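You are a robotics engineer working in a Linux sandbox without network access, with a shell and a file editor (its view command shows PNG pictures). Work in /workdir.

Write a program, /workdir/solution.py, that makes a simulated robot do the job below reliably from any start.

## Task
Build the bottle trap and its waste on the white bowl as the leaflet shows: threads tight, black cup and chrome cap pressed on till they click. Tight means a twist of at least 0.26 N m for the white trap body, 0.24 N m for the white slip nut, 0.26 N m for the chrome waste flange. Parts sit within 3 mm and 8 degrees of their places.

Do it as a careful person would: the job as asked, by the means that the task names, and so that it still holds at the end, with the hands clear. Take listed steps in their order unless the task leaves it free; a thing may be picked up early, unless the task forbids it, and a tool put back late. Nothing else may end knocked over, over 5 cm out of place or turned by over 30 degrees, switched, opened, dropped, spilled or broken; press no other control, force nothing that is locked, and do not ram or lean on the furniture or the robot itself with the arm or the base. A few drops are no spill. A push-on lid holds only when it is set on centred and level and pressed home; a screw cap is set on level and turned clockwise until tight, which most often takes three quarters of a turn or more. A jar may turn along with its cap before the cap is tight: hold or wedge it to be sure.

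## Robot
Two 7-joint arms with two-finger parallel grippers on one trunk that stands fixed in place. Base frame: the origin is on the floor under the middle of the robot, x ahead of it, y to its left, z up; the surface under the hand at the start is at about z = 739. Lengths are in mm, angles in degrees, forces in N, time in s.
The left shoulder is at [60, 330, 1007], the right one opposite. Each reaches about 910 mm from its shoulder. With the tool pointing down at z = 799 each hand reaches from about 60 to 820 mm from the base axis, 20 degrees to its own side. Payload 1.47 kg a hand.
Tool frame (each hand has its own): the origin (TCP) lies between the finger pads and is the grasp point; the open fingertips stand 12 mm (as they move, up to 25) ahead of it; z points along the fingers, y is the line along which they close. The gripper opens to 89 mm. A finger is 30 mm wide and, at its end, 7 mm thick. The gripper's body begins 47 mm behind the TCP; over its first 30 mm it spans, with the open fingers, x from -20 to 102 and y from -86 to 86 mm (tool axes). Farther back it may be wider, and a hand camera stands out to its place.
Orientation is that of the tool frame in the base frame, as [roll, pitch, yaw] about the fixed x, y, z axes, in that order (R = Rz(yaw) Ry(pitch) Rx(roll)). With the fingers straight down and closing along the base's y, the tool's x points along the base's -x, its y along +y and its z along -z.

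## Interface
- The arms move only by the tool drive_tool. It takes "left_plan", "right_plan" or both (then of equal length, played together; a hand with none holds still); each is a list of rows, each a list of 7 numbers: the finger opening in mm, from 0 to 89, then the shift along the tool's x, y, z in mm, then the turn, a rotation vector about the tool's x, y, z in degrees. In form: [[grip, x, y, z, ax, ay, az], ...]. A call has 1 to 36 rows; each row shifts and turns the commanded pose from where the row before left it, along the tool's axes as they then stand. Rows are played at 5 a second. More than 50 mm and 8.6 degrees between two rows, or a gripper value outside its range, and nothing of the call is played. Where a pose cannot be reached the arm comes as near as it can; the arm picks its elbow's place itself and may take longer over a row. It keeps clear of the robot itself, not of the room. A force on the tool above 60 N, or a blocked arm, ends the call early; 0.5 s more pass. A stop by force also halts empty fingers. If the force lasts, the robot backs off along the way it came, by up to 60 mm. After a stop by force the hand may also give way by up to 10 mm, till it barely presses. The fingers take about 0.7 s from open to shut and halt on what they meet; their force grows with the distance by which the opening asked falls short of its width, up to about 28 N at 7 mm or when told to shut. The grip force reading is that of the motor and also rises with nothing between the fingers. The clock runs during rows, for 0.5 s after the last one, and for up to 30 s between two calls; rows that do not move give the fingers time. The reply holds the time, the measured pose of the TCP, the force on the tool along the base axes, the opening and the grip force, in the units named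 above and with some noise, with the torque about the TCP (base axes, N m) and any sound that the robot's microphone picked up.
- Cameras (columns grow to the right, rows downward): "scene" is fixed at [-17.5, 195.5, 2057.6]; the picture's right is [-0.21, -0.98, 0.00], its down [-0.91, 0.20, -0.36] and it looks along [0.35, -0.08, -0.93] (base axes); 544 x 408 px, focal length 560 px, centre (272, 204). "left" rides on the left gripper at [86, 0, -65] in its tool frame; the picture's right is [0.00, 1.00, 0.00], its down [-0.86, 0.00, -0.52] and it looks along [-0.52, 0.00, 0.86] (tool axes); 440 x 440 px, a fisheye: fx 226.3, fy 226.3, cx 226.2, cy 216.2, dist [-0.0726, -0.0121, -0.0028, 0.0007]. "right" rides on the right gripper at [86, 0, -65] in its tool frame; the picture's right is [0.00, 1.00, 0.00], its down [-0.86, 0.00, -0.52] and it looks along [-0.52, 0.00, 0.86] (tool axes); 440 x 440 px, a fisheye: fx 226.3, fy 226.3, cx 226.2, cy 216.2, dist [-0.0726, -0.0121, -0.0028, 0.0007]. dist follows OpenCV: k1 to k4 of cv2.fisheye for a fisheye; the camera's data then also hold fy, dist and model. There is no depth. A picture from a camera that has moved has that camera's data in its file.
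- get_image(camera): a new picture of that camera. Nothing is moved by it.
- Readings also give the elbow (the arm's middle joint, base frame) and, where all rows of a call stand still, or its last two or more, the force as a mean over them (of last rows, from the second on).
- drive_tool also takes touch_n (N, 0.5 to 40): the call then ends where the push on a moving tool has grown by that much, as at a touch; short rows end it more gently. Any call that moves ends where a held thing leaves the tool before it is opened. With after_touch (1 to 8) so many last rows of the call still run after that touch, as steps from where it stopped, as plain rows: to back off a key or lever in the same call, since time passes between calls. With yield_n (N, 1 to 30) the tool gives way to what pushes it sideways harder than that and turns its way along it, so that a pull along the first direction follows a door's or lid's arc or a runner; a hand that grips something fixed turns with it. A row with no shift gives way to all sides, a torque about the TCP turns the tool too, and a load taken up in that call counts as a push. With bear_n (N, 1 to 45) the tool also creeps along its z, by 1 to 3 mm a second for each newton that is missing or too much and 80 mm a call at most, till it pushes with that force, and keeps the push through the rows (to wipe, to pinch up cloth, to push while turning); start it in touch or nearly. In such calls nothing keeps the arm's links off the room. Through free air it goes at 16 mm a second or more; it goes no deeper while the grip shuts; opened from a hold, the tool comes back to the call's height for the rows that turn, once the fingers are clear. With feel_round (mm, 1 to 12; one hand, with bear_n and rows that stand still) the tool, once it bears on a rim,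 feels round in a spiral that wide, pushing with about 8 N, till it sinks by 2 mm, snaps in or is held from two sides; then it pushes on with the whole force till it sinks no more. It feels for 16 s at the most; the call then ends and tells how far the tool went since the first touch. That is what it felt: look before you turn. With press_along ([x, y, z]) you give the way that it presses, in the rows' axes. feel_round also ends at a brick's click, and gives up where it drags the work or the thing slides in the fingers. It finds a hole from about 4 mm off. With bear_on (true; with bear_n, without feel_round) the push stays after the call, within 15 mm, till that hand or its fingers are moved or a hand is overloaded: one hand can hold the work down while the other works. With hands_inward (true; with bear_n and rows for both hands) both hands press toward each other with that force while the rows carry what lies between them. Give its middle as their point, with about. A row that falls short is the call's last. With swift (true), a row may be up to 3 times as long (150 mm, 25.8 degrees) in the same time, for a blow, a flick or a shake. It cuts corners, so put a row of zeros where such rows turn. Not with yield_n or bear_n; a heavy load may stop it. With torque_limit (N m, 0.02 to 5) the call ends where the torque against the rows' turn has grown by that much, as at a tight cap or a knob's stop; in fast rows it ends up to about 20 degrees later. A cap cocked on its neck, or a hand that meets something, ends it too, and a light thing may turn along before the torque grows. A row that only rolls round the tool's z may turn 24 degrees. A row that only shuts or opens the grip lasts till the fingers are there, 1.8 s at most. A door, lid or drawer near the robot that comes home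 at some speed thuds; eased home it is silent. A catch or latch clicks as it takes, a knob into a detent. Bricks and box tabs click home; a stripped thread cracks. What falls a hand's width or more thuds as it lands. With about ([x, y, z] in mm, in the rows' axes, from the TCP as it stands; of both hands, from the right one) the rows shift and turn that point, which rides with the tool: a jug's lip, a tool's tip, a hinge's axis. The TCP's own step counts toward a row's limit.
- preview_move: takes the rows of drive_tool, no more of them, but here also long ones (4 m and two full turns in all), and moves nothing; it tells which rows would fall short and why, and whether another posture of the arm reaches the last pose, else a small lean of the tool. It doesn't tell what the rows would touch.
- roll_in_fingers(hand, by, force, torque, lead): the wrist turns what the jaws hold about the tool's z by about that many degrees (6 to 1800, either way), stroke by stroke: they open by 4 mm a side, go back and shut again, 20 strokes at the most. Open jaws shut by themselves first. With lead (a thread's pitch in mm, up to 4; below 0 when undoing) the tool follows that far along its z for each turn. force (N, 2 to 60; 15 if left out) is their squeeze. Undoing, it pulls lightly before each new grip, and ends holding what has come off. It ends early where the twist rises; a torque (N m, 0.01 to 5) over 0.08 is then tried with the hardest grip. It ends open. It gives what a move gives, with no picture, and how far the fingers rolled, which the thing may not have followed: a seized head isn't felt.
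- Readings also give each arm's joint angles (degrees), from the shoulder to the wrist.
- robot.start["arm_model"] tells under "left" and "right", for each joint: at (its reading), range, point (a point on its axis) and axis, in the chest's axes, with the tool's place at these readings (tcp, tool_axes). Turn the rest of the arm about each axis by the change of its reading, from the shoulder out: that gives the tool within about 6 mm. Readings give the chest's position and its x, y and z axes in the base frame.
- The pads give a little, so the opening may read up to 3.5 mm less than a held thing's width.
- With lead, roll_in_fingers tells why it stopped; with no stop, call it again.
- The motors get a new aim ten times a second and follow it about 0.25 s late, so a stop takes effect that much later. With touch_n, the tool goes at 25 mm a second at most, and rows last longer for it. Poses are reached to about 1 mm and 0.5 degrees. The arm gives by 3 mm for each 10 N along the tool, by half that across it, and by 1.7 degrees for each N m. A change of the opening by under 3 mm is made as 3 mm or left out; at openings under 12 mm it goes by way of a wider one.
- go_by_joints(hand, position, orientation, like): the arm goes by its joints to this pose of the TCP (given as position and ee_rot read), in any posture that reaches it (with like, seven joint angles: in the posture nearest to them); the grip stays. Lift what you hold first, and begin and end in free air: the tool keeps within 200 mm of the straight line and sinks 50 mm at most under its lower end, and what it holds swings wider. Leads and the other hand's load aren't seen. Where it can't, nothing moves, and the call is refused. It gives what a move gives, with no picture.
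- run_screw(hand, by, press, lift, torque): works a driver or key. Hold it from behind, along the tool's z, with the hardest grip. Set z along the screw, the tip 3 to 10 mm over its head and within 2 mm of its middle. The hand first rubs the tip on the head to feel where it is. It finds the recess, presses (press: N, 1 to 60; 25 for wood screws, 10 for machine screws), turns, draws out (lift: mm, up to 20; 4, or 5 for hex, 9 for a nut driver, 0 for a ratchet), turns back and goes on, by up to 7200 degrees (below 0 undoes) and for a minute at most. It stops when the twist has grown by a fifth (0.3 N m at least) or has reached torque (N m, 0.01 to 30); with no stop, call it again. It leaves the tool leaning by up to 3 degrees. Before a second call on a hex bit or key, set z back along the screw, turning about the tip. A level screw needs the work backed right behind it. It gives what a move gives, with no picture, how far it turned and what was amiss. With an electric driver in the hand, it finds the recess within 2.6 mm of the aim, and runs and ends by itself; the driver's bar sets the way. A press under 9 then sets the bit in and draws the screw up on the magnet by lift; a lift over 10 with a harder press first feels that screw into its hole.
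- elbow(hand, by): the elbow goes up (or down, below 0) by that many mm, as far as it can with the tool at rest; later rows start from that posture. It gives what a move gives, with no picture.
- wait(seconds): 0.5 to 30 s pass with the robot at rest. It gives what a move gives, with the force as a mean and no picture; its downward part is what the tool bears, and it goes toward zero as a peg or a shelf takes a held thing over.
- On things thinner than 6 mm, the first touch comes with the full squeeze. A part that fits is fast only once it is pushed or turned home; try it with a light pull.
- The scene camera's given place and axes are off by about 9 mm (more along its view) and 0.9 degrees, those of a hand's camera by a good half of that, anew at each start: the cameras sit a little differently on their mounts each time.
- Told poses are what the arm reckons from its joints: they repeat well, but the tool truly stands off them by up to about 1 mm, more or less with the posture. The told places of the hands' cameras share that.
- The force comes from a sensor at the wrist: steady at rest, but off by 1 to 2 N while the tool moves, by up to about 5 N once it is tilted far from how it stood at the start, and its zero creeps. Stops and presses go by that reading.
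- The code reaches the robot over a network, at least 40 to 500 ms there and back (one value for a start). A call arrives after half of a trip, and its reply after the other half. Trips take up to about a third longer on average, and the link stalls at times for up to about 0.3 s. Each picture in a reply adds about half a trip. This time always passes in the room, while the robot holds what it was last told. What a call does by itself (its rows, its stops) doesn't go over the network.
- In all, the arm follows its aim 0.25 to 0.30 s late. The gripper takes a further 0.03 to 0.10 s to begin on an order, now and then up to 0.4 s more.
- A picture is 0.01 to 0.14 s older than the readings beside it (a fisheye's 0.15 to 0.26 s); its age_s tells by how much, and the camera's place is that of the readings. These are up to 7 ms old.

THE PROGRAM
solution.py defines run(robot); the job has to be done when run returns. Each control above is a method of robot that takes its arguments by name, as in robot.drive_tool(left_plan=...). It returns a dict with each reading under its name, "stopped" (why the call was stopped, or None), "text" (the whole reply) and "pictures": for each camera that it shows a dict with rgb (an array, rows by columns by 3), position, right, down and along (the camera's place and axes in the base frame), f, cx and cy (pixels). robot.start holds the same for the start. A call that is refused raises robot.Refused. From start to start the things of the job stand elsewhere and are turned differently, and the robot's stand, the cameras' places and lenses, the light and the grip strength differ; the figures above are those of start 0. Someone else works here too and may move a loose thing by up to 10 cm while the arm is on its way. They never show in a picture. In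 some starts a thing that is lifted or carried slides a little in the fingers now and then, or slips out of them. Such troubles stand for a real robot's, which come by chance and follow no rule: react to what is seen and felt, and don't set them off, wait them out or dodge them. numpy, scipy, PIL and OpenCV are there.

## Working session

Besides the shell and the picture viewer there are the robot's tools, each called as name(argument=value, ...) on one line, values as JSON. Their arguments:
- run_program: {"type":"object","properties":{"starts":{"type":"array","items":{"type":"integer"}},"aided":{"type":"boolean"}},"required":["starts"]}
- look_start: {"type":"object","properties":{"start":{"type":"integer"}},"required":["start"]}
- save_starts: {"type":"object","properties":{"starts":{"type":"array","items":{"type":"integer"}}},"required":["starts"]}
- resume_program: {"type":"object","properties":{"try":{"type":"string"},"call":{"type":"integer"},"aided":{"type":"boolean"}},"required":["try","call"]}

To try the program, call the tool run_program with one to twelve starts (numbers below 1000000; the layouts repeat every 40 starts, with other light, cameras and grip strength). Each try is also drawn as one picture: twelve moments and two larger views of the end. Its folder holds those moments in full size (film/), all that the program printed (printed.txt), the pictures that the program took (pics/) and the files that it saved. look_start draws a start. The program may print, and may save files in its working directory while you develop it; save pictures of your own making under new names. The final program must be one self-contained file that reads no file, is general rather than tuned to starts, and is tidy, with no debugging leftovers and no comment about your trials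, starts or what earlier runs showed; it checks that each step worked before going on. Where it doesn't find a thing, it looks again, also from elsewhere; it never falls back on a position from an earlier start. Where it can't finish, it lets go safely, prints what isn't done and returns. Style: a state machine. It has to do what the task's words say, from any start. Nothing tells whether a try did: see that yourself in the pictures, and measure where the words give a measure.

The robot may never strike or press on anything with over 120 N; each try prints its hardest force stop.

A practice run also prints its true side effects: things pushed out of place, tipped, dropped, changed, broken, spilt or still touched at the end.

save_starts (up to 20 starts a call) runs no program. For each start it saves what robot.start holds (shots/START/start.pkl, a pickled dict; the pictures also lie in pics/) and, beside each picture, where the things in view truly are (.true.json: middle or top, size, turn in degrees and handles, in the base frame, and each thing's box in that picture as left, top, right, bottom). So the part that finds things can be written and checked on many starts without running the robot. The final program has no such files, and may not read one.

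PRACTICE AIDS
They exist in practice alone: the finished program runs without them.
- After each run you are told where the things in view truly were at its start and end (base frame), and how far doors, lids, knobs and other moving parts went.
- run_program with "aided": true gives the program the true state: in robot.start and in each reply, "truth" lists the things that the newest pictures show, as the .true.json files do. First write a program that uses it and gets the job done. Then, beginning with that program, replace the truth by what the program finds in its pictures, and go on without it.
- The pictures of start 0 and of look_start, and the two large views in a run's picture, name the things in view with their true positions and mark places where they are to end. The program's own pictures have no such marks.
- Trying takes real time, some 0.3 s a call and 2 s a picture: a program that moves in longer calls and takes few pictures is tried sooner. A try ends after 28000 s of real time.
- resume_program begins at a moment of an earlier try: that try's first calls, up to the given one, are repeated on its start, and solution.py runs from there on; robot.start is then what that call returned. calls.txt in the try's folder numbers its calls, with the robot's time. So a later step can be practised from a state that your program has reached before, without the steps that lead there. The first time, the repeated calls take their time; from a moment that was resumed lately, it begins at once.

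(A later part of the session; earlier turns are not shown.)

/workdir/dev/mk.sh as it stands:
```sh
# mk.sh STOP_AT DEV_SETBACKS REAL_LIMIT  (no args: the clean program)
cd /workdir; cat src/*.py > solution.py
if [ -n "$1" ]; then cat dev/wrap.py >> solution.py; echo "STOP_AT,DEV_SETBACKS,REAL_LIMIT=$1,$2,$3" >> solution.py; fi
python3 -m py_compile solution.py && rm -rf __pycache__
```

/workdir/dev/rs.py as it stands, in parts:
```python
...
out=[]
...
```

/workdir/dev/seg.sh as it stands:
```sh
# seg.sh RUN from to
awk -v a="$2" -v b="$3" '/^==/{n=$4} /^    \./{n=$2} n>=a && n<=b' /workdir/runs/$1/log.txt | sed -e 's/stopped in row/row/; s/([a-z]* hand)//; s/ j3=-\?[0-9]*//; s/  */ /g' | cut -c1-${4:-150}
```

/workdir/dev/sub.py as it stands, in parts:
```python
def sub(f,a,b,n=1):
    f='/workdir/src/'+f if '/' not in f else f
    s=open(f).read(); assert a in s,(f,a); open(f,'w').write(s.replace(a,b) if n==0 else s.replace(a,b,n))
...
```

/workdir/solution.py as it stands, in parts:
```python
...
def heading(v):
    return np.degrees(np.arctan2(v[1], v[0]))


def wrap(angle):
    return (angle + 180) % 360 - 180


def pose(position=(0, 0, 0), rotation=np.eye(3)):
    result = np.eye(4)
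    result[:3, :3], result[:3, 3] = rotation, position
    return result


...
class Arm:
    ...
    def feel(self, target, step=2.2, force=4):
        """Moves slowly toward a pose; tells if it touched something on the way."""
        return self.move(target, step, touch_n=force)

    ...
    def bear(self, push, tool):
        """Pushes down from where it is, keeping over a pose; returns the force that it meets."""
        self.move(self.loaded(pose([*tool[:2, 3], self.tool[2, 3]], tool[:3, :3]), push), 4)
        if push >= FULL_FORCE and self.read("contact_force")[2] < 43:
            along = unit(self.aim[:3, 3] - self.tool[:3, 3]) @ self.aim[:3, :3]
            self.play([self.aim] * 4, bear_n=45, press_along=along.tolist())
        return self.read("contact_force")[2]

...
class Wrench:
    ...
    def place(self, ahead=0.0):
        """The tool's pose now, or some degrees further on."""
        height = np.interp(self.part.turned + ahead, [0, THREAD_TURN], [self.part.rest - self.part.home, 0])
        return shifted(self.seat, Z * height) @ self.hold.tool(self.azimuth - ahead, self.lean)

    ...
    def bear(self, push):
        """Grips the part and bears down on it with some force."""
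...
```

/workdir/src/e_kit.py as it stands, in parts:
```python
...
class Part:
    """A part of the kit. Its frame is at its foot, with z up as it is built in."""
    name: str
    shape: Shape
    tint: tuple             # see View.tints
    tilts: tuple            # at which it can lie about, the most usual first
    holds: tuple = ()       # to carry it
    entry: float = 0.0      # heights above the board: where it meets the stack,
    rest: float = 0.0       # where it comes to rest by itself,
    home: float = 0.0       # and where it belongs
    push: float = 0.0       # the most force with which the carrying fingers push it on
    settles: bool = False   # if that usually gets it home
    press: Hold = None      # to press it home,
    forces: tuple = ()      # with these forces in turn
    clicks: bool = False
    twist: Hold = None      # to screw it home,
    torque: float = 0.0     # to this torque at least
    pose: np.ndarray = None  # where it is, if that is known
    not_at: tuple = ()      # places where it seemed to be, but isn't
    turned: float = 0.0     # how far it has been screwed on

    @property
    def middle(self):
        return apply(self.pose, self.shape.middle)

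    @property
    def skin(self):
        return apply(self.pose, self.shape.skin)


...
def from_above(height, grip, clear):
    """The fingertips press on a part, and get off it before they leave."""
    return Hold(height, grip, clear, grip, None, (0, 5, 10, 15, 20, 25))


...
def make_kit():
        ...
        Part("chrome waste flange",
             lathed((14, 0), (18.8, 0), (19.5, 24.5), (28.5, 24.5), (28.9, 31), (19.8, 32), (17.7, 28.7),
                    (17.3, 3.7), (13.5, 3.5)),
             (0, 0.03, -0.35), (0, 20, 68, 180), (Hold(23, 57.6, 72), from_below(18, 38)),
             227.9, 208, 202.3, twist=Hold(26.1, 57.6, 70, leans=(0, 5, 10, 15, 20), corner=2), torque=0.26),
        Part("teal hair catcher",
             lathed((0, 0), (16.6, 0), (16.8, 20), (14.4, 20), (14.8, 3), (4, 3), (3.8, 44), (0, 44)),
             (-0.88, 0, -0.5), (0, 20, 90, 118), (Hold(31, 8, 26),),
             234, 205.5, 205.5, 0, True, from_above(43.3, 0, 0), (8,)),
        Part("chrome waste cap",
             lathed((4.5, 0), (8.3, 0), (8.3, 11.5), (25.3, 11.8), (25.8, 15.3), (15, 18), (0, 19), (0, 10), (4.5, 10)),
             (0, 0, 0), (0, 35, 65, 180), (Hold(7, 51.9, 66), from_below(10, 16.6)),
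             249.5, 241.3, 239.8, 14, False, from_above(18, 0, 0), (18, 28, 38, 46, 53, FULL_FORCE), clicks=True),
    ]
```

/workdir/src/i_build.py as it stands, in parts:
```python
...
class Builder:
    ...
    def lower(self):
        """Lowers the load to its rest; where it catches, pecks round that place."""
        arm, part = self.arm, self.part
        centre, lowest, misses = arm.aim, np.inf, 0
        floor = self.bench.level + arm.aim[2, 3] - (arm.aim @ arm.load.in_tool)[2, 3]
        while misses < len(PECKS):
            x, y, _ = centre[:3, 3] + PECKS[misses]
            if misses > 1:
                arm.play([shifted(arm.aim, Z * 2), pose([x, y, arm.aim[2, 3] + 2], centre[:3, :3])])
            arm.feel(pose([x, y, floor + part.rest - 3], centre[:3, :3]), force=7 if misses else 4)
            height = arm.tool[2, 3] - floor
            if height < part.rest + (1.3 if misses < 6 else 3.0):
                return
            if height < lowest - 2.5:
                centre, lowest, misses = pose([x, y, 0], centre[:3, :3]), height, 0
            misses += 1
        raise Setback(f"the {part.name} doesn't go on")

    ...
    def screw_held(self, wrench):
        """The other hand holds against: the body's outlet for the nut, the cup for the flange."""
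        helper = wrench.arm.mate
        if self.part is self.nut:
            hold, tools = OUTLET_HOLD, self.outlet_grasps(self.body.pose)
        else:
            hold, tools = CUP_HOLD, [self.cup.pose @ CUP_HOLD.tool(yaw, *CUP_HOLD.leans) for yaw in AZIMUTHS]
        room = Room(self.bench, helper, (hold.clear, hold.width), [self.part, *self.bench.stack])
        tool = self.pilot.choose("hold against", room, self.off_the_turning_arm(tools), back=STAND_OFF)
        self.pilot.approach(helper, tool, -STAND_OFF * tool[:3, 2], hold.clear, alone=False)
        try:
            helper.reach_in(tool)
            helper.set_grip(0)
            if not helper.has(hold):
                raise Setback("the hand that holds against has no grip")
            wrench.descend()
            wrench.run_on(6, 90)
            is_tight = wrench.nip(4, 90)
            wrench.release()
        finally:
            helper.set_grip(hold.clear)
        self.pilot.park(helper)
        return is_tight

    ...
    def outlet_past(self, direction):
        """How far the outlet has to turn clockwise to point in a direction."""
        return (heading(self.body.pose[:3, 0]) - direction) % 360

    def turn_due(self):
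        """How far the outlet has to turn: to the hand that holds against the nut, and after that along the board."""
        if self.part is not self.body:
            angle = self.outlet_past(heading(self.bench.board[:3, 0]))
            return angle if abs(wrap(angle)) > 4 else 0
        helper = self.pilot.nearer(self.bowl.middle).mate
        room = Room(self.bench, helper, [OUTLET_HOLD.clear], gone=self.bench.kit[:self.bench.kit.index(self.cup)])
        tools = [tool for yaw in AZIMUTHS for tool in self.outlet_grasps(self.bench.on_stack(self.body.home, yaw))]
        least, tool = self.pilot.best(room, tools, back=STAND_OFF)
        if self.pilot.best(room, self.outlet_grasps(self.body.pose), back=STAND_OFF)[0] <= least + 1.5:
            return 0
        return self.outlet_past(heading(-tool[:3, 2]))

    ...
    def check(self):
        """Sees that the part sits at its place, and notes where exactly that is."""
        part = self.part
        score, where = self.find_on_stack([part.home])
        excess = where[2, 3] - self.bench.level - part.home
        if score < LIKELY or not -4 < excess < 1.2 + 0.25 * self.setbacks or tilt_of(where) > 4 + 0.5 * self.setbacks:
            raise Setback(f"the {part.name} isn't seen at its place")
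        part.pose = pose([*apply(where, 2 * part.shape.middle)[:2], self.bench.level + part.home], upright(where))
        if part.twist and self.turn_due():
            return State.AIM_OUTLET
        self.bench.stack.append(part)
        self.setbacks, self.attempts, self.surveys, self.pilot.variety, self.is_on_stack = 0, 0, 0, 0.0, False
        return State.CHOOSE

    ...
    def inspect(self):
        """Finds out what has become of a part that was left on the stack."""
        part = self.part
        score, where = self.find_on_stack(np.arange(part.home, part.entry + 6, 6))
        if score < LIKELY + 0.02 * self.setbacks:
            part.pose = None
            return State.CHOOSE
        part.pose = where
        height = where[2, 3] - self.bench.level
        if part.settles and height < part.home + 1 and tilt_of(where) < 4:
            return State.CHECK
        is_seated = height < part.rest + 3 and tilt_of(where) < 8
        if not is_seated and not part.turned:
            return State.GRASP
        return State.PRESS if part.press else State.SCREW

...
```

```bash
cd /workdir/dev; sh seg.sh 070_start3032 594 660 120 | grep -v "^ twist" | head -70; cat t60.py
```

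```text
== calibrate flange 594 983s real 0
== screw flange 594 983s real 0
 . 595 985s r spy<set_grip 1 [ 446.8 -21.3 1029. ] F [ 0.7 0.5 -0.3] Tz -0.01 g 69.2 
 . 596 988s r spy<go J [ 447.8 -20.9 1030.6] F [ 0.7 0.4 -0.1] Tz 0.01 g 69.2 dq13
 wrench right 0 -285.38644084415114 2.613559155848833
 . 597 990s l spy<set_grip 1 [ 359.8 439.9 1086.8] F [0.1 0.3 0. ] Tz -0.01 g 70.0 
 . 598 992s l spy<go J [488.5 21.1 948.4] F [-0.2 -0.3 -0.4] Tz 0.01 g 70.0 dq2
 . 599 995s l spy<reach_in 10 [455.5 -12. 938.9] F [ 0. 0. -0.5] Tz 0.03 g 70.0 
 . 600 996s l spy<set_grip 1 [455.6 -12. 938.8] F [ 0.2 0.1 -0.3] Tz 0.01 g 47.6 
 . 601 998s l spy<screw_held 3 [455.6 -12. 943.7] F [ 0. -0.4 -2.9] Tz -0.02 g 47.6 
 . 602 1000s r spy<reach_in 6 [ 448. -21.1 1001.4] F [ 0.9 0.5 -0.3] Tz 0.01 g 69.2 
 . 603 1002s r spy<set_grip 1 [ 448. -21.2 1001.7] F [1.4 0.5 0.4] Tz 0.01 g 58.0 
 . 604 1002s r spy<bear 1 [ 447.5 -21. 1000.1] F [1.9 0.6 4.7] Tz 0.01 g 58.0 
 . 605 1013s r spy<turn 36 [447.2 -21. 998.9] F [1.3 2.2 4.2] Tz 0.06 g 58.0 
 . 606 1014s r spy<bear 1 [447.3 -20.8 999.7] F [1.5 1.8 1. ] Tz 0.01 g 58.0 
 . 607 1015s r spy<set_grip 1 [447.2 -21.6 999.3] F [ 0.9 0.4 -0.3] Tz 0.00 g 70.4 
 . 608 1018s r spy<roll 13 [447.6 -21.4 999.4] F [ 0.9 0.3 -0.3] Tz -0.01 g 70.4 
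 . 609 1020s r spy<set_grip 1 [447.7 -21.2 999.6] F [0.7 0.5 0. ] Tz -0.01 g 58.0 
 . 610 1020s r spy<bear 1 [447.4 -21.1 998.3] F [1.1 0.6 3.7] Tz 0.00 g 58.0 
 . 611 1030s r spy<turn 36 [447.3 -21.3 997.1] F [1. 1.5 3.7] Tz 0.04 g 58.0 
 . 612 1031s r spy<bear 1 [447.4 -21.2 997.9] F [1.1 1. 1.7] Tz 0.05 g 58.0 
 . 613 1032s r spy<set_grip 1 [447.4 -21.3 997.6] F [ 0.8 0.5 -0.1] Tz 0.01 g 70.0 
 . 614 1036s r spy<roll 13 [447.9 -21. 997.5] F [ 0.6 0.4 -0.1] Tz 0.00 g 70.0 
 . 615 1037s r spy<set_grip 1 [447.8 -21. 997.5] F [0.8 0.3 0.1] Tz 0.00 g 57.3 
 . 616 1038s r spy<bear 1 [447.4 -21.1 996.4] F [1.4 0.5 3.2] Tz 0.00 g 57.3 
 . 617 1047s r spy<turn 36 [447.5 -20.8 994.5] F [0.7 1.1 3.5] Tz 0.05 g 57.3 
 . 618 1048s r spy<bear 1 [447.2 -20.8 995.5] F [1.4 0.7 1.5] Tz 0.05 g 57.3 
 . 619 1049s r spy<set_grip 1 [447.1 -21. 994.4] F [ 0.9 0.2 -0.1] Tz 0.00 g 70.4 
 . 620 1052s r spy<roll 13 [448. -21.4 994.9] F [ 0.8 0.3 -0.3] Tz 0.00 g 70.4 
 . 621 1054s r spy<set_grip 1 [448. -21.2 994.9] F [0.7 0.3 0. ] Tz 0.00 g 57.3 
 . 622 1055s r spy<bear 1 [447.6 -20.9 993.9] F [1.3 0.8 2.8] Tz -0.01 g 57.3 
 . 623 1057s r spy<turn 25 [447.7 -21.5 994.9] F [1.2 0.7 2.2] Tz -0.05 g 57.3 row 6 : the torque grew by the amount ask
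 . 624 1058s r spy<bear 1 [447. -22. 994.3] F [1.5 0.5 1.9] Tz -0.06 g 57.3 
 . 625 1059s r spy<turn 1 [447.1 -21.6 994.2] F [2.1 0.3 2.7] Tz 0.05 g 57.3 
 . 626 1060s r spy<turn 1 [447.1 -21.7 994.1] F [2.1 0.8 2.9] Tz 0.05 g 57.3 
 . 627 1060s r spy<turn 1 [446.7 -22. 994.3] F [3.1 0.8 2.4] Tz 0.04 g 57.3 
 . 628 1061s r spy<turn 1 [446.7 -22. 994.2] F [3.3 1.2 2.1] Tz 0.03 g 57.3 
 . 629 1062s r spy<turn 1 [446.9 -21.9 993.9] F [3.1 0.1 2.7] Tz 0.03 g 57.3 
 . 630 1063s r spy<turn 1 [446.7 -22. 994.2] F [2.7 0.7 2.5] Tz 0.04 g 57.3 
 . 631 1064s r spy<turn 1 [446.9 -21.7 993.8] F [2.6 0.6 2.7] Tz 0.05 g 57.3 
 . 632 1065s r spy<turn 1 [446.7 -21.7 994.1] F [2. 0.4 2.4] Tz 0.07 g 57.3 
 . 633 1066s r spy<turn 1 [446.7 -21.7 993.8] F [2. 0.3 2.8] Tz 0.06 g 57.3 
 . 634 1067s r spy<turn 1 [446.8 -21.7 993.9] F [1.9 0.1 2.6] Tz 0.04 g 57.3 
 . 635 1068s r spy<turn 1 [446.7 -21.7 993.9] F [ 1.1 -0.1 3.1] Tz 0.06 g 57.3 
 . 636 1068s r spy<turn 1 [446.7 -21.8 993.9] F [ 1.4 -0.1 3.2] Tz 0.05 g 57.3 
 . 637 1069s r spy<turn 1 [446.7 -21.8 993.9] F [1.5 0.1 3. ] Tz 0.03 g 57.3 
 . 638 1070s r spy<turn 1 [446.7 -21.8 993.9] F [ 1.1 -0.1 3.2] Tz 0.07 g 57.3 
 . 639 1071s r spy<turn 1 [446.7 -21.8 993.8] F [1.1 0.4 3.1] Tz 0.07 g 57.3 
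 . 640 1072s r spy<turn 1 [446.6 -21.8 993.8] F [1.4 0. 2.9] Tz 0.09 g 57.3 
 . 641 1073s r spy<turn 1 [446.6 -21.8 993.8] F [1.1 0.1 2.8] Tz 0.07 g 57.3 
 . 642 1074s r spy<turn 1 [446.6 -21.8 993.8] F [1.3 0.2 2.9] Tz 0.05 g 57.3 
 . 643 1075s r spy<turn 1 [446.7 -21.9 993.6] F [1.5 0.5 3.4] Tz 0.04 g 57.3 
 . 644 1076s r spy<turn 1 [446.6 -21.9 994. ] F [1.1 0.3 3.5] Tz 0.05 g 57.3 
 . 645 1077s r spy<turn 1 [446.6 -21.9 993.9] F [1.3 0.2 3.3] Tz 0.05 g 57.3 
 . 646 1077s r spy<turn 1 [446.5 -21.9 993.9] F [1.3 0.3 2.9] Tz 0.08 g 57.3 
 . 647 1078s r spy<turn 1 [446.4 -21.9 993.9] F [1.4 0.1 3. ] Tz 0.11 g 57.3 
 . 648 1079s r spy<turn 1 [446.4 -21.8 993.9] F [ 1.6 -0.2 3.1] Tz 0.10 g 57.3 
 . 649 1080s r spy<turn 1 [446.4 -21.8 993.9] F [ 1.5 -0.3 3. ] Tz 0.07 g 57.3 
 . 650 1081s r spy<turn 1 [446.3 -22. 993.9] F [ 1.5 -0.2 3.1] Tz 0.05 g 57.3 
 . 651 1082s r spy<turn 1 [446.4 -21.8 993.9] F [1.7 0.3 2.9] Tz 0.04 g 57.3 
 . 652 1083s r spy<turn 1 [446.3 -21.8 993.9] F [1.8 0.5 3.1] Tz 0.05 g 57.3 
 . 653 1084s r spy<turn 1 [446.2 -21.9 993.9] F [2. 0.5 3. ] Tz 0.06 g 57.3 
 . 654 1085s r spy<turn 1 [446.2 -21.9 993.9] F [1.8 0.4 3.1] Tz 0.08 g 57.3 
 . 655 1086s r spy<bear 1 [446.6 -21.6 993.7] F [1.9 0.1 2.6] Tz 0.03 g 57.3 
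 . 656 1087s r spy<set_grip 1 [446.9 -21.3 993.3] F [ 1.1 0.1 -0.1] Tz -0.01 g 69.6 
 . 657 1088s l spy<screw_held 3 [455.3 -12.6 938.7] F [ 0.5 -0.5 -0.5] Tz -0.08 g 47.6 
 . 658 1089s l spy<set_grip 1 [455.3 -12.6 938.8] F [ 0.6 -0.8 -0.4] Tz -0.12 g 69.6 
 . 659 1090s l spy<back_out 4 [488.7 21.4 947.9] F [ 0.1 -0.1 -0.3] Tz 0.00 g 69.6 
 . 660 1093s l spy<go J [ 358.8 440.3 1087.2] F [-0.2 0.1 0.1] Tz -0.02 g 69.6 dq1
SCREW: the chrome waste flange doesn't get tight
import pickle,glob,sys,numpy as np
for f in sorted(sum((glob.glob(f'/workdir/runs/{g}/shots.pkl') for g in sys.argv[1:]),[])):
    S=pickle.load(open(f,'rb')); out={}; 
    for s in S:
        T=s.get('T') or {}
        if s['state']=='check' and 'grey inlet pipe' in T and 'white trap body' in T:
            p=s['part'].split()[-1]
            if p in('seal','body'): continue
            out.setdefault(p,[]).append(((T['grey inlet pipe']['yaw']-T['white trap body']['yaw']),T['white trap body']['yaw'],T['grey inlet pipe']['tilt']))
    if 'flange' in out and 'pipe' in out:
        r0=out['pipe'][-1][0]; w=lambda a:(a+180)%360-180
        print(f.split('/')[3],' '.join('%s %d/%d/%d'%(p[:3],w(v[-1][0]-r0),v[-1][1],v[-1][2]) for p,v in out.items() if p!='pipe'))
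```

```bash
cd /workdir/dev; grep -n "^==" ../runs/055_start3029/log.txt | sed -n 40,62p; sh seg.sh 055_start3029 590 640 120 | head -60; cat ../runs/070_start3032/printed.txt | head -c 1200
```

```text
427:== set_on nut 429 716s real 1194
439:== screw nut 438 736s real 1226
490:== check nut 479 829s real 1574
496:== aim_outlet nut 486 839s real 1583
505:== check nut 492 853s real 1607
511:== choose nut 499 863s real 1615
512:== locate cup 499 863s real 1615
519:== grasp cup 507 877s real 1627
531:== set_on cup 516 889s real 1644
545:== press cup 527 906s real 1682
554:== check cup 535 918s real 1706
559:== choose cup 541 925s real 1713
560:== locate gasket 541 925s real 1713
568:== grasp gasket 550 942s real 1727
581:== set_on gasket 560 956s real 1746
593:== check gasket 569 968s real 1767
598:== choose gasket 575 976s real 1775
599:== locate flange 575 976s real 1775
605:== grasp flange 582 987s real 1787
617:== set_on flange 591 1000s real 1801
629:== screw flange 600 1014s real 1828
677:== check flange 639 1105s real 2273
683:== choose flange 646 1114s real 2282
== set_on flange 591 1000s real 1801
 . 592 1002s r go<approach 3 [353.9 -42.8 914.3] F [ 0.6 0.2 -0.9] Tz 0.01 g 57.8 
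 . 593 1004s r go<approach J [ 477. 74.7 1109.4] F [ 0.5 0.1 -0.4] Tz 0.01 g 57.8 dq3
 . 594 1006s r go<approach 5 [ 476.2 74.5 1031. ] F [ 0.4 0.1 -0.6] Tz 0.02 g 57.8 
 fit see_load flange 0.82 moved [ 0.5 0.6 -0. ] 
 fit see_load flange 0.84 moved [1.9 1.7 1.3] 
 fit see_load flange 0.79 moved [0.7 1. 0.5] 
 support 0.88 [-0.3 -0. 0.1] 
 . 597 1008s r set_on<run 3 [ 477. 75.1 1017.5] F [ 0.8 0.2 -0.6] Tz 0.02 g 57.8 
 . 598 1012s r lower<set_on 13 [476.9 75.3 993.8] F [0.5 0. 0.5] Tz 0.02 g 57.8 row 13 : TOUCH
 . 599 1013s r set_grip<let_go 1 [476.8 75.4 993.9] F [ 0.7 -0.1 -0.3] Tz 0.02 g 71.6 
 . 600 1014s r back_out<let_go 3 [ 476.9 74.9 1030.3] F [ 0.7 0.1 -0.7] Tz 0.02 g 71.6 
== screw flange 600 1014s real 1828
 . 601 1017s r go<park J [ 359.5 -439.7 1086.2] F [ 0.9 0. -0.8] Tz 0.01 g 71.6 dq1
 . 602 1018s l set_grip<go 1 [ 360.1 440.2 1087. ] F [1.2 0.2 0.7] Tz -0.01 g 69.6 
 . 603 1022s l go<approach J [ 476.1 73.1 1032.1] F [0.9 0.3 0.4] Tz 0.00 g 69.6 dq8
 wrench left 0 4.356320129359261 292.35632012935923
 . 604 1023s r set_grip<go 1 [ 360.1 -439. 1086.2] F [ 0.6 0.2 -0.4] Tz 0.01 g 71.6 
 . 605 1026s r go<approach J [506.2 23.2 949.8] F [ 2.6 -1.2 0.7] Tz 0.24 g 71.6 dq2
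 . 606 1028s r reach_in<screw_held 10 [482.7 64.1 940.1] F [ 2.5 -1.4 0.7] Tz 0.23 g 71.6 
 . 607 1030s r set_grip<screw_held 1 [483. 64. 940.1] F [ 2.7 -1.3 0.9] Tz 0.23 g 47.2 
 . 608 1032s l reach_in<descend 7 [476.1 74.1 998.5] F [1.1 0.3 0.8] Tz 0.01 g 69.6 
 twist 0.01 turned 0
 . 609 1034s l set_grip<bear 1 [476.2 74.1 998.8] F [1.2 0.3 1. ] Tz 0.00 g 57.8 
 . 610 1035s l bear<turn 1 [476.1 73.8 998.7] F [1. 1.1 6.9] Tz 0.00 g 57.8 
 . 611 1043s l turn<run_on 36 [477. 75. 996.8] F [1.7 1.6 6.6] Tz 0.03 g 57.8 
 . 612 1044s l bear<release 1 [476.8 74.7 996.9] F [2.3 2.3 1.3] Tz 0.01 g 57.8 
 . 613 1045s l set_grip<release 1 [475.9 73.4 996.9] F [1.3 0.3 0.6] Tz 0.00 g 69.6 
 . 614 1048s l roll<go_round 13 [475.9 73.5 996.9] F [1. 0.5 0.6] Tz 0.00 g 69.6 
 twist -0.01 turned 288
 . 615 1050s l set_grip<bear 1 [476.6 73.4 997.6] F [1. 0.3 3.4] Tz 0.00 g 58.1 
 . 616 1051s l bear<turn 2 [476.2 73.6 997.5] F [1.3 0. 7.7] Tz -0.01 g 58.1 
 . 617 1059s l turn<run_on 36 [477.4 74.7 995.8] F [1.5 2.7 7.8] Tz 0.02 g 58.1 
 . 618 1060s l bear<release 2 [477.2 74.7 995.9] F [3.3 2.2 1.8] Tz 0.02 g 58.1 
 . 619 1061s l set_grip<release 1 [476.4 73.7 995.9] F [0.8 0.3 1. ] Tz 0.00 g 70.0 
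 . 620 1064s l roll<go_round 13 [476.4 73.9 996. ] F [1.1 0.4 0.3] Tz 0.01 g 70.0 
 twist 0.01 turned 576
 . 621 1066s l set_grip<bear 1 [476.4 73.7 996.4] F [1.6 0.6 0.7] Tz 0.00 g 57.8 
 . 622 1067s l bear<turn 2 [476.4 73.8 996.3] F [1.9 0. 7.4] Tz 0.00 g 57.8 
 . 623 1075s l turn<run_on 36 [476.3 75. 994.8] F [2.3 1.4 6.4] Tz 0.02 g 57.8 
 . 624 1076s l bear<release 2 [476.7 74.7 994.9] F [3.3 1.9 1.1] Tz 0.02 g 57.8 
 . 625 1077s l set_grip<release 1 [476. 73.4 994.6] F [1. 0.3 0.6] Tz 0.00 g 69.6 
 . 626 1080s l roll<go_round 13 [476.3 73.7 994.6] F [1.2 0.2 0.8] Tz -0.01 g 69.6 
 twist -0.02 turned 864
 . 627 1082s l set_grip<bear 1 [476.2 73.6 994.7] F [1.3 0.4 0.7] Tz -0.02 g 57.1 
 . 628 1083s l bear<turn 2 [476.2 73.8 994.6] F [1.2 0. 6.1] Tz -0.01 g 57.1 
 . 629 1089s l turn<run_on 25 [476.1 74.9 993.3] F [-0.9 3.2 7.6] Tz 0.02 g 57.1 
 . 630 1094s l turn<run_on 36 [476.4 75.4 993.1] F [1.1 0.8 1.1] Tz -0.19 g 57.1 row 26 : the torque grew by the amount 
 . 631 1095s l bear<turn 1 [476.5 74.8 993. ] F [0.9 2.3 5.4] Tz -0.17 g 57.1 
 . 632 1096s l turn<nip 1 [477.2 74.9 993.1] F [0.7 1.5 5.7] Tz 0.23 g 57.1 
 twist 0.24 turned 1123
 . 633 1097s l turn<nip 1 [476.8 74.9 993.1] F [1.1 1.8 5.5] Tz 0.38 g 57.1 
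 twist 0.39 turned 1124
 . 634 1098s l turn<nip 1 [476.9 75. 993.1] F [1.7 1.5 5.2] Tz 0.42 g 57.1 
 twist 0.43 turned 1126
 . 635 1099s l bear<release 1 [476.8 74.9 993.2] F [2.7 2.2 0.9] Tz 0.44 g 57.1 
 . 636 1100s l set_grip<release 1 [475.8 73.6 993.3] F [1.4 0.4 0.5] Tz 0.01 g 70.0 
 . 637 1101s r set_grip<screw_held 1 [482.7 63.3 940.3] F [ 2.5 -1. 0.8] Tz 0.25 g 70.3 
 . 638 1102s r back_out<go 4 [506. 22. 949.9] F [ 2.9 -0.7 0.7] Tz 0.32 g 70.3 
 . 639 1105s r go<park J [ 359.9 -439.3 1086.4] F [ 0.7 0.4 -0.2] Tz 0.02 g 70.3 dq1
600:0,1,z-0/-0 601:-2,5,z5/5 602:-2,3,z4/5 603:-2,16,z5/5 604:-3,4,z3/3 605:-2,23,z4/4 606:-2,14,z5/5 607:-2,1,z5/5 608:-2,3,z5/5 609:-2,5,z5/5 610:-2,18,z3/3 611:-2,8,z4/4 612:-2,3,z5/5 613:-2,5,z5/5 614:-2,4,z5/5 615:-2,11,z5/5 616:-2,8,z3/4 617:-2,12,z3/4 618:-2,10,z4/4 619:-2,2,z5/5 620:-2,5,z5/5 621:-2,10,z4/5 622:-2,6,z4/4 623:-1,6,z-0/5 624:-1,17,z-0/4 625:-1,5,z-1/4 626:-1,5,z-1/4 627:-1,12,z-1/4 628:-1,9,z-0/4 629:-1,15,z-1/4 630:-1,1,z-1/4 631:-1,7,z-0/4 632:-1,4,z-0/4 633:-1,4,z-1/4 634:-1,14,z-0/4 635:-1,7,z-0/4 636:-1,13,z-0/4 637:-2,12,z-0/4 638:-1,14,z-1/4 639:-1,2,z-0/4 640:-1,15,z-0/4 641:-2,9,z-0/4 642:-1,7,z-0/4 643:-1,10,z-0/4 644:-1,8,z-0/4 645:-1,11,z-0/4 646:-1,9,z-0/4 647:-1,6,z-0/4 648:-1,10,z-0/4 649:-1,10,z-0/4 650:-1,22,z-1/4 651:-1,11,z-0/4 652:-1,1,z-0/4 653:-1,5,z-0/4 654:-1,10,z-0/4 655:-2,11,z-0/4 656:-1,4,z-0/5 657:0,9,z-0/-0 671:0,3,z-0/-0 672:-1,2,z-0/5 673:-1,3,z-0/4 674:-2,7,z-0/5 675:-2,7,z-0/3 676:-2,1,z-0/4 677:-2,9,z-1/4 678:-2,1,z-1/2 679:-2,10,z-1/2 680:-2,9,z-0/2 681:-2,8,z-0/2 682:-2,2,z-1/2 683:-2,4,z-1/2 684:-2,1,z-1/2 685:-2,1,z-0/2 686:-2,11,z-1/2 687:-2,2,z-1/2 688:-2,6,z-1/2 689:-2,6,z-1/2 690:-2,9,z-1/2 691:-2,8,z-1/2 692:-2,9,z-
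```

```bash
cd /workdir/dev; cat > ed.py <<'E'
from sub import *
f='/workdir/src/i_build.py'; k='/workdir/src/e_kit.py'
sub(k,'''    push: float = 0.0       # the most force with which the carrying fingers push it on
''','''    push: float = 0.0       # the most force with which the carrying fingers push it on
''')
sub(k,'''    clicks: bool = False
''','''    clicks: bool = False
    guided: float = 0.0     # the height below which it can only go straight down
''')
sub(k,"from_above(43.3, 0, 0), (8,)),","from_above(43.3, 0, 0), (6, 10, 18, 26, 34), guided=228),")
sub(f,'"""Lowers the load to its rest; where it catches, pecks round that place."""','"""Lowers the load to its rest. Where it catches, pecks round that place; where it binds, pushes."""')
sub(f,'''            arm.feel(pose([x, y, floor + part.rest - 3], centre[:3, :3]), force=7 if misses else 4)
''','''            goal = pose([x, y, floor + part.rest - 3], centre[:3, :3])
            arm.feel(goal, force=7 if misses else 4)
''')
sub(f,'''                return
            if height < lowest - 2.5:''','''                return
            if height < part.guided:
                arm.feel(goal, force=32)
                arm.bear(0, goal)
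                return
            if height < lowest - 2.5:''')
sub(f,"is_seated = height < part.rest + 3 and","is_seated = height < max(part.rest + 3, part.guided) and")
sub(f,'''        if self.part is not self.body:
            angle = self.outlet_past(heading(self.bench.board[:3, 0]))
            return angle if abs(wrap(angle)) > 4 else 0
''','''        if self.part is self.nut:
            angle = self.outlet_past(heading(self.bench.board[:3, 0]) + 1.5)  # the flange will take it along a little
            return angle if abs(wrap(angle)) > 2 + 0.4 * self.attempts else 0
''')
sub(f,"if part.twist and self.turn_due():","if part in (self.body, self.nut) and self.turn_due():")
E
cat sub.py; python3 ed.py; sh mk.sh 12 6 3000; python3 rs.py 055_start3029:664; cat exp_j.py >> ../solution.py
cat > t61.py <<'E'
import glob,re,sys
for f in sorted(sum((glob.glob(f'/workdir/runs/{g}/log.txt') for g in sys.argv[1:]),[])):
    on=False; out=[]; t=0
    for l in open(f):
        if l.startswith('=='): on=l.startswith('== screw flange')
        if not on: continue
        if m:=re.search(r'twist \S+ turned (\d+)',l): t=int(m[1])
        if 'run_on' in l and 'torque grew' in l: out.append((t,re.search(r'run_on (\d+)',l)[1],re.search(r'row (\d+)',l)[1]))
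    if out: print(f.split('/')[3],out)
E
python3 t61.py '0[345]*' | head -80; python3 t60.py '0[345]*' | head -50
```

```text
def sub(f,a,b,n=1):
    f='/workdir/src/'+f if '/' not in f else f
    s=open(f).read(); assert a in s,(f,a); open(f,'w').write(s.replace(a,b) if n==0 else s.replace(a,b,n))
def cut(f,a,b,new):
    "replaces from a up to (not including) b"
    f='/workdir/src/'+f
    s=open(f).read(); i=s.index(a); j=s.index(b,i+1) if b else len(s); open(f,'w').write(s[:i]+new+s[j:])
055_start3029 set_on 1137.2
031_start10 [(864, '36', '26')]
031_start14 [(864, '36', '26')]
031_start25 [(864, '36', '26')]
031_start26 [(864, '36', '26')]
031_start27 [(864, '36', '26')]
031_start30 [(864, '36', '26')]
031_start38 [(864, '36', '27')]
032_start11 [(864, '36', '26')]
032_start12 [(864, '36', '26')]
032_start16 [(864, '36', '26')]
032_start19 [(864, '36', '26')]
032_start20 [(864, '36', '26')]
032_start21 [(864, '36', '26')]
032_start23 [(864, '36', '26')]
032_start28 [(0, '18', '18'), (0, '18', '18'), (0, '18', '16'), (0, '18', '18'), (144, '18', '18')]
032_start29 [(864, '36', '26')]
032_start7 [(864, '36', '26')]
037_start28 [(1008, '36', '26')]
038_start1000 [(864, '36', '25')]
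038_start1001 [(864, '36', '25')]
038_start1004 [(864, '36', '26')]
038_start1006 [(1120, '36', '28')]
038_start1008 [(864, '36', '25')]
038_start1009 [(864, '36', '26')]
038_start1013 [(864, '36', '26')]
038_start1015 [(864, '36', '26')]
038_start1035 [(1024, '36', '29')]
039_start1018 [(864, '36', '26')]
039_start1022 [(864, '36', '26')]
039_start1024 [(1008, '36', '27')]
039_start1028 [(1008, '36', '25')]
039_start1030 [(864, '36', '25')]
039_start1031 [(1008, '36', '26')]
039_start1032 [(864, '36', '26')]
039_start1033 [(864, '36', '25')]
039_start1042 [(864, '36', '26')]
039_start1043 [(1120, '36', '8')]
039_start1045 [(864, '36', '26')]
040_start1007 [(864, '36', '25')]
040_start1010 [(864, '36', '25')]
040_start1011 [(864, '36', '25')]
040_start1012 [(864, '36', '32')]
040_start1014 [(864, '36', '24')]
040_start1016 [(864, '36', '25')]
040_start1034 [(864, '36', '26')]
040_start1036 [(864, '36', '25')]
040_start1037 [(864, '36', '26')]
040_start1039 [(864, '36', '26')]
044_start1020 [(864, '36', '27')]
044_start1021 [(864, '36', '26')]
044_start1023 [(864, '36', '26')]
044_start1025 [(864, '36', '26')]
044_start1026 [(864, '36', '26')]
044_start1027 [(864, '36', '26')]
044_start1038 [(864, '36', '26')]
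044_start1049 [(864, '36', '26')]
044_start1057 [(864, '36', '26')]
044_start1059 [(864, '36', '26')]
048_start2000 [(864, '36', '26')]
048_start2001 [(864, '36', '26')]
048_start2002 [(864, '36', '26')]
048_start2003 [(1120, '36', '3')]
048_start2004 [(864, '36', '26')]
048_start2005 [(864, '36', '26')]
048_start2006 [(960, '24', '24')]
048_start2008 [(864, '36', '26')]
048_start2009 [(864, '36', '26')]
048_start2015 [(864, '36', '26')]
048_start2018 [(864, '36', '25')]
051_start2022 [(288, '36', '16'), (288, '36', '14'), (288, '36', '18'), (288, '36', '18'), (288, '36', '18'), (288, '36', '18'), (288, '36', '18')]
051_start2024 [(1008, '36', '27')]
051_start2032 [(864, '36', '26')]
051_start2034 [(864, '36', '25')]
051_start2035 [(1024, '36', '27')]
051_start2037 [(864, '36', '26')]
055_start3024 [(1008, '36', '26')]
055_start3025 [(864, '36', '25')]
055_start3026 [(864, '36', '26')]
055_start3027 [(864, '36', '26')]
055_start3028 [(1008, '36', '27')]
031_start10 was -1/-57/0 nut -1/-96/0 cup -1/-96/0 gas -1/-96/0 fla 1/-97/0 cat 1/-97/0 cap 1/-97/0
031_start14 was 0/75/0 nut 1/-89/0 cup 1/-89/0 gas 0/-88/0 fla 0/-89/0 cat 0/-89/0 cap 0/-89/0
031_start25 was 0/-59/0 nut 1/-85/0 cup 1/-85/0 gas 1/-85/0 fla 9/-85/0 cat 10/-86/0 cap 9/-85/0
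031_start26 was 0/75/0 nut 0/-90/0 cup 0/-90/0 gas 0/-90/0 fla -1/-89/0 cat 0/-89/0 cap 0/-89/0
031_start27 was -2/-64/1 nut -1/-88/0 cup -1/-88/0 gas -1/-88/0 fla 0/-89/0 cat 0/-89/0 cap 0/-89/0
031_start30 was 0/74/0 nut 0/-96/0 cup 0/-96/0 gas 0/-96/0 fla 1/-96/0
031_start38 was 1/-75/0 nut 0/-93/0 cup 0/-93/0 gas 0/-94/0 fla -1/-95/0 cat -1/-95/0 cap -1/-95/0
032_start11 was 0/89/0 nut 0/-97/0 cup 0/-97/0 gas 0/-97/0 fla 1/-97/0 cat 1/-97/0 cap 1/-97/0
032_start12 was 0/59/0 nut 0/-95/0 cup 0/-95/0 gas 0/-95/0 fla -3/-96/0 cat -3/-96/0 cap -3/-96/0
032_start16 was 0/-92/0 nut 0/-92/0 cup 0/-92/0 gas 0/-92/0 fla 0/-92/0 cat 0/-92/0 cap 0/-92/0
032_start19 was 0/-59/0 nut 0/-86/0 cup 0/-86/0 gas 0/-86/0 fla 1/-86/0 cat 0/-86/0 cap 0/-86/0
032_start20 was 0/-77/0 nut 0/-96/0 cup -1/-96/0 gas -1/-96/0 fla -2/-97/0 cat -1/-97/0 cap -1/-97/0
032_start21 was 0/-45/0 nut 0/-91/0 cup 0/-92/0 gas 0/-92/0 fla -1/-93/0 cat -1/-93/0 cap -1/-93/0
032_start23 was 0/-61/0 nut 1/-89/0 cup 1/-89/0 gas 1/-89/0 fla -7/-90/0 cat -7/-90/0 cap -7/-90/0
032_start29 was -1/-60/0 nut 0/-87/0 cup 0/-87/0 gas 0/-87/0 fla 1/-87/0 cat 1/-87/0 cap 0/-87/0
032_start7 was 0/-107/0 nut 0/-92/0 cup 0/-92/0 gas -1/-92/0 fla 0/-93/0 cat 0/-93/0 cap 0/-93/0
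038_start1000 was 0/-60/0 nut 0/-87/0 cup 0/-87/0 gas 0/-87/0 fla 0/-87/0 cat 0/-88/0 cap 0/-87/0
038_start1001 was -1/-60/0 nut -1/-89/0 cup 0/-90/0 gas -1/-89/0 fla -1/-91/0 cat -1/-91/0 cap -1/-90/0
038_start1004 was 0/59/0 nut 0/-89/0 cup 0/-89/0 gas 0/-89/0 fla 0/-92/0 cat 0/-92/0 cap 0/-92/0
038_start1006 was 0/-90/0 nut -1/-97/0 cup -1/-97/0 gas 0/-97/0 fla -6/-100/0 cat -6/-100/0 cap -6/-100/0
038_start1008 was 0/-60/0 nut -1/-90/0 cup -1/-90/0 gas 0/-90/0 fla -1/-90/0 cat -1/-90/0 cap -1/-90/0
038_start1009 was 0/39/0 nut 0/-92/0 cup -1/-92/0 gas -1/-92/0 fla 0/-93/0 cat 0/-93/0 cap 0/-93/0
038_start1013 was 1/60/0 nut 1/-87/0 cup 1/-87/0 gas 0/-86/0 fla 1/-87/0 cat 1/-87/0 cap 1/-87/0
038_start1015 was 0/-59/0 nut 0/-86/0 cup 0/-86/0 gas 0/-86/0 fla -3/-87/0 cat -3/-87/0 cap -3/-87/0
038_start1035 was 0/-89/0 nut 0/-90/0 cup 0/-91/0 gas 1/-91/0 fla 0/-92/0 cat 0/-92/0 cap -1/-91/0
039_start1018 was -1/-60/0 nut -1/-95/0 cup -1/-95/0 gas -1/-95/0 fla -2/-96/0 cat -2/-96/0 cap -2/-96/0
039_start1022 was 0/60/0 nut 0/-84/0 cup 0/-84/0 gas 0/-84/0 fla -5/-85/0 cat -5/-85/0 cap -5/-85/0
039_start1024 was 0/91/0 nut 0/-88/0 cup 0/-88/0 gas 0/-88/0 fla -1/-87/0 cat -1/-87/0 cap -1/-87/0
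039_start1028 was 0/91/0 nut 0/-95/0 cup 0/-95/0 gas 0/-95/0 fla 0/-96/0 cat 0/-96/0 cap 0/-96/0
039_start1030 was 1/75/0 nut 1/-96/0 cup 1/-95/0 gas 1/-95/0 fla 1/-96/0 cat 1/-96/0 cap 1/-96/0
039_start1031 was 0/89/0 nut 0/-83/0 cup -1/-83/0 gas -1/-83/0 fla 0/-84/0 cat 0/-84/0 cap 0/-84/0
039_start1032 was 1/46/0 nut 0/-90/0 cup 0/-90/0 gas 0/-90/0 fla 0/-91/0 cat 0/-91/0 cap 1/-91/0
039_start1033 was 0/60/0 nut 0/-93/0 cup 0/-93/0 gas 0/-93/0 fla 0/-93/0 cat 0/-93/0 cap 0/-93/0
039_start1042 was 0/75/0 nut 0/-85/0 cup 0/-85/0 gas -1/-85/0 fla 0/-85/0 cat 0/-85/0 cap 0/-85/0
039_start1043 was 1/-89/0 nut 0/-84/0 cup 1/-84/0 gas 1/-84/0 fla 1/-84/0 cat 0/-84/0 cap 0/-84/0
039_start1045 was 0/-60/0 nut 0/-85/0 cup 0/-85/0 gas 0/-85/0 fla -3/-87/0 cat -3/-86/0 cap -3/-86/0
040_start1007 was 0/-45/0 nut 0/-93/0 cup 0/-93/0 gas 0/-93/0 fla 0/-93/0 cat 0/-93/0 cap 0/-93/0
040_start1010 was 0/-60/0 nut 0/-95/0 cup 0/-95/0 gas 0/-95/0 fla 2/-95/0 cat 2/-95/0 cap 2/-95/0
040_start1011 was 0/90/0 nut 0/-96/0 cup 0/-96/0 gas 0/-96/0 fla -1/-96/0 cat -1/-96/0 cap -1/-96/0
040_start1012 was 0/61/0 nut 0/-97/0 cup -1/-96/0 gas -1/-96/0 fla -2/-97/0 cat -2/-97/0 cap -2/-97/0
040_start1014 was 0/75/0 nut 0/-90/0 cup 0/-90/0 gas 0/-90/0 fla 4/-91/0 cat 4/-91/0 cap 4/-91/0
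040_start1016 was 0/-90/0 nut 0/-90/0 cup 0/-91/0 gas -19/-94/0 fla -20/-94/0 cat -20/-94/0 cap -20/-94/0
040_start1034 was 0/75/0 nut 0/-89/0 cup 0/-89/0 gas 0/-89/0 fla 0/-89/0 cat -1/-89/0 cap -1/-89/0
040_start1036 was -1/75/0 nut 0/-84/0 cup 0/-84/0 gas 0/-84/0 fla -9/-84/0 cat -9/-84/0 cap -9/-84/0
040_start1037 was 1/62/1 nut -1/-93/1 cup -1/-93/0 gas -1/-93/0 fla -1/-94/0 cat -1/-94/0 cap -1/-94/0
040_start1039 was 0/-60/0 nut 0/-92/0 cup 0/-92/0 gas 0/-92/0 fla 1/-90/0 cat 2/-91/0 cap 2/-91/0
044_start1020 was 0/-75/0 nut 1/-97/0 cup 1/-97/0 gas 1/-97/0 fla -6/-97/0 cat -6/-97/0 cap -5/-98/0
044_start1021 was 0/-60/0 nut -1/-91/0 cup -1/-91/0 gas -1/-91/0 fla -1/-91/0 cat -1/-91/0 cap -1/-91/0
044_start1023 was 0/-59/0 nut 0/-89/0 cup 0/-89/0 gas 0/-89/0 fla 0/-89/0 cat 0/-89/0 cap 0/-89/0
044_start1025 was 0/-60/0 nut -1/-83/0 cup 0/-83/0 gas 0/-83/0 fla 1/-83/0 cat 1/-83/0 cap 1/-83/0
```

resume_program(try="055_start3029", call=664, aided=true)

```text
start 3029: the program ran to its end; ended at 1176 s after 25 calls; force stops 0; side effects: none; picture: runs/071_start3029/film.png
truly, at the start (base frame, mm): green bowl seal middle [339.0, 40.0, 746.0], turned 179.0 degrees; grey inlet pipe middle [256.0, 174.0, 780.0], turned 90.0 degrees; blue cone washer middle [419.0, 255.0, 746.0], turned 115.0 degrees; yellow basin gasket middle [523.0, -23.0, 747.0], turned -90.0 degrees; teal hair catcher middle [444.0, -109.0, 763.0], turned -89.0 degrees; white trap body middle [485.0, 407.0, 763.0], turned 159.0 degrees; white slip nut middle [440.0, -13.0, 751.0], turned -114.0 degrees; black waste cup middle [535.0, -208.0, 764.0], turned -122.0 degrees; chrome waste flange middle [353.0, -43.0, 757.0], turned -86.0 degrees; chrome waste cap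 middle [379.0, -146.0, 751.0], turned 15.0 degrees; white trap bowl middle [476.0, 75.0, 769.0], turned -86.0 degrees; trap parts board middle [432.0, 72.0, 745.0], turned -86.0 degrees; trap leaflet middle [752.0, 66.0, 865.0], turned -86.0 degrees
truly, at the end (base frame, mm): grey inlet pipe middle [477.0, 75.0, 887.0], turned 76.0 degrees; yellow basin gasket middle [477.0, 75.0, 964.0], turned -99.0 degrees; teal hair catcher middle [477.0, 75.0, 968.0], turned -54.0 degrees; white trap body middle [477.0, 61.0, 827.0], turned -88.0 degrees; white slip nut middle [476.0, 75.0, 869.0], turned -92.0 degrees; black waste cup middle [477.0, 75.0, 939.0], turned -121.0 degrees; chrome waste flange middle [477.0, 75.0, 959.0], turned -158.0 degrees; chrome waste cap middle [379.0, -146.0, 751.0], turned 15.0 degrees; white trap bowl middle [476.0, 75.0, 769.0], turned -80.0 degrees; trap parts board middle [432.0, 73.0, 745.0], turned -86.0 degrees; trap leaflet middle [752.0, 66.0, 865.0], turned -86.0 degrees
TEST catcher 689 LOOSE 6.0
loose built 9 t=1176 real=62
```

```bash
cd /workdir/dev; sh seg.sh 071_start3029 664 700 150; sh seg.sh 055_start3029 664 680 130
```

```text
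== calibrate catcher 664 1137s real 0
== set_on catcher 664 1137s real 0
 . 665 1139s l spy<go 4 [ 428.1 -179.3 916.2] F [1.5 0.6 0.7] Tz 0.00 g 7.9 
 . 666 1141s l spy<go J [ 476. 72.5 1068.4] F [1.1 0.7 0.8] Tz 0.00 g 7.9 dq8
 . 667 1143s l spy<go 2 [ 476.2 74. 1048.3] F [1. 0.7 0.7] Tz 0.00 g 7.9 
 fit see_load catcher 0.83 moved [-0.3 0. 0. ] true [476.0, 75.0, 1014.0] z249 yaw-56 t0 err [-0.5 -0.5 1.6] t0.3 yaw-75
 fit see_load catcher 0.87 moved [-0.7 0.3 -0.7] true [476.0, 75.0, 1014.0] z249 yaw-56 t0 err [-1. -0.2 0.9] t0.2 yaw-75
 fit see_load catcher 0.88 moved [-0.7 0.3 -0.7] true [476.0, 75.0, 1014.0] z249 yaw-56 t0 err [-1. -0.2 0.9] t0.2 yaw-75
 support 0.76 [-0. -0.1 -0.1] true [476.0, 75.0, 959.0] z200 yaw-159 t0 err [-0.3 -1.1 2.2] t0.0 yaw-87
 . 670 1146s l spy<set_on 3 [ 476.6 73.6 1035.2] F [1.3 0.6 0.9] Tz 0.00 g 7.9 
 . 671 1150s l spy<lower 17 [ 476.3 73.1 1002.5] F [0.7 1.1 4.3] Tz -0.01 g 7.9 
 . 672 1151s l spy<set_grip 1 [ 475.8 73.4 1001.3] F [1.4 0.9 3.7] Tz 0.00 g 25.7 
 . 673 1152s l spy<back_out 4 [ 475.8 74. 1048.6] F [1.1 0.8 0.6] Tz -0.01 g 25.7 
== check catcher 673 1152s real 34
 . 674 1153s l spy<go J [ 476.2 74.4 1047.8] F [1.3 1.1 1. ] Tz -0.01 g 25.7 dq7
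 . 677 1158s l spy<go J [ 475.8 73.5 1047.6] F [1.6 0.9 1. ] Tz -0.01 g 25.7 dq4
 outlet 0.76 yaw 273 true [477.0, 61.0, 827.0] z42 yaw-88 t0 bowl yaw-80 t0 body yaw-88
 fit find_on_stack catcher 0.72 moved [ 0.4 0.8 -1.1] true [476.0, 75.0, 968.0] z203 yaw-56 t0 err [ 0. -0.1 1.3] t0.6 yaw0
 . 680 1163s l spy<go J [ 359.7 440.5 1086.7] F [1.4 0.6 1.3] Tz 0.00 g 25.7 dq1
 . 681 1164s r spy<set_grip 1 [ 360.2 -439.1 1086.5] F [ 0.8 0.2 -0.5] Tz 0.02 g 55.4 
 . 682 1166s r spy<go J [507.6 22.5 967.5] F [ 2.8 -1.1 0.5] Tz 0.28 g 55.4 dq1
 . 683 1168s r spy<go 4 [507.1 22.8 907.7] F [ 3. -0.9 1. ] Tz 0.32 g 55.4 
 . 684 1170s r spy<reach_in 10 [483.2 63.7 902.3] F [ 2.9 -1. 0.8] Tz 0.30 g 55.4 
 . 685 1172s r spy<set_grip 1 [483.3 63.5 902.1] F [ 2.9 -1.1 0.9] Tz 0.26 g 32.0 
 . 686 1173s r spy<twist_test 1 [484.4 64.1 902.1] F [ 3. -0.9 0.9] Tz 0.29 g 32.0 
 . 687 1174s r spy<twist_test 1 [483.5 63.8 902.1] F [ 3. -1.4 0.9] Tz 0.28 g 32.0 
 . 688 1175s r spy<set_grip 1 [483.5 63.8 902.2] F [ 3. -1.5 0.8] Tz 0.28 g 55.4 
 . 689 1176s r spy<back_out 4 [507.2 21.9 907.6] F [ 2.7 -1. 0.9] Tz 0.28 g 55.4 
RESULT loose built 9 t=1176 real=62 
== set_on catcher 664 1137s real 2303
 . 665 1140s l go<approach 4 [ 428.4 -179.4 917.7] F [1.1 0.4 0.8] Tz -0.02 g 7.9 
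 . 666 1142s l go<approach J [ 475. 72.5 1068.1] F [1.7 1. 0.6] Tz -0.01 g 7.9 dq8
 . 667 1144s l go<approach 2 [ 476. 73.9 1048.2] F [0.9 0.5 1. ] Tz -0.02 g 7.9 
 fit see_load catcher 0.83 moved [ 0. -0. -0.] 
 fit see_load catcher 0.84 moved [-0.2 0.1 -0.7] 
 fit see_load catcher 0.84 moved [-0.2 0.1 -0.7] 
 support 0.76 [ 0.5 -0.2 -0.1] 
 . 670 1146s l set_on<run 3 [ 475.9 73.3 1036. ] F [1.4 0.8 0.8] Tz 0.00 g 7.9 
 . 671 1149s l lower<set_on 17 [ 476.5 73.4 1022. ] F [1. 0.8 1.9] Tz -0.01 g 7.9 row 10 : TOUCH
 . 672 1150s l lower<set_on 10 [ 476.3 73.3 1022. ] F [1.2 0.7 1.9] Tz 0.01 g 7.6 row 4 : TOUCH
 . 673 1152s l lower<set_on 2 [ 477.4 73.8 1023.2] F [ 1.4 0.9 -1.3] Tz 0.00 g 7.6 
 . 674 1153s l lower<set_on 11 [ 478.1 73.1 1021.9] F [0.7 1. 1.3] Tz -0.01 g 7.6 row 5 : TOUCH
 . 675 1154s l lower<set_on 2 [ 476. 74.8 1023. ] F [ 1.1 0.8 -0.9] Tz -0.01 g 7.6 
 . 676 1156s l lower<set_on 11 [ 476.6 74.4 1022.1] F [1.5 0.4 1.4] Tz 0.00 g 7.6 row 6 : TOUCH
 . 677 1157s l lower<set_on 2 [ 474.2 75. 1022.9] F [ 1.2 0.8 -0.9] Tz 0.00 g 7.6 
 . 678 1159s l lower<set_on 11 [ 475.8 74.2 1022.3] F [1.7 0.5 1.8] Tz 0.00 g 7.6 row 5 : TOUCH
 . 679 1160s l lower<set_on 2 [ 474.8 73.8 1022.6] F [ 1.4 0.9 -1. ] Tz 0.00 g 7.6 
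 . 680 1162s l lower<set_on 11 [ 475.3 73.7 1021.5] F [1.5 1.1 1.1] Tz -0.02 g 7.6 row 6 : TOUCH
```

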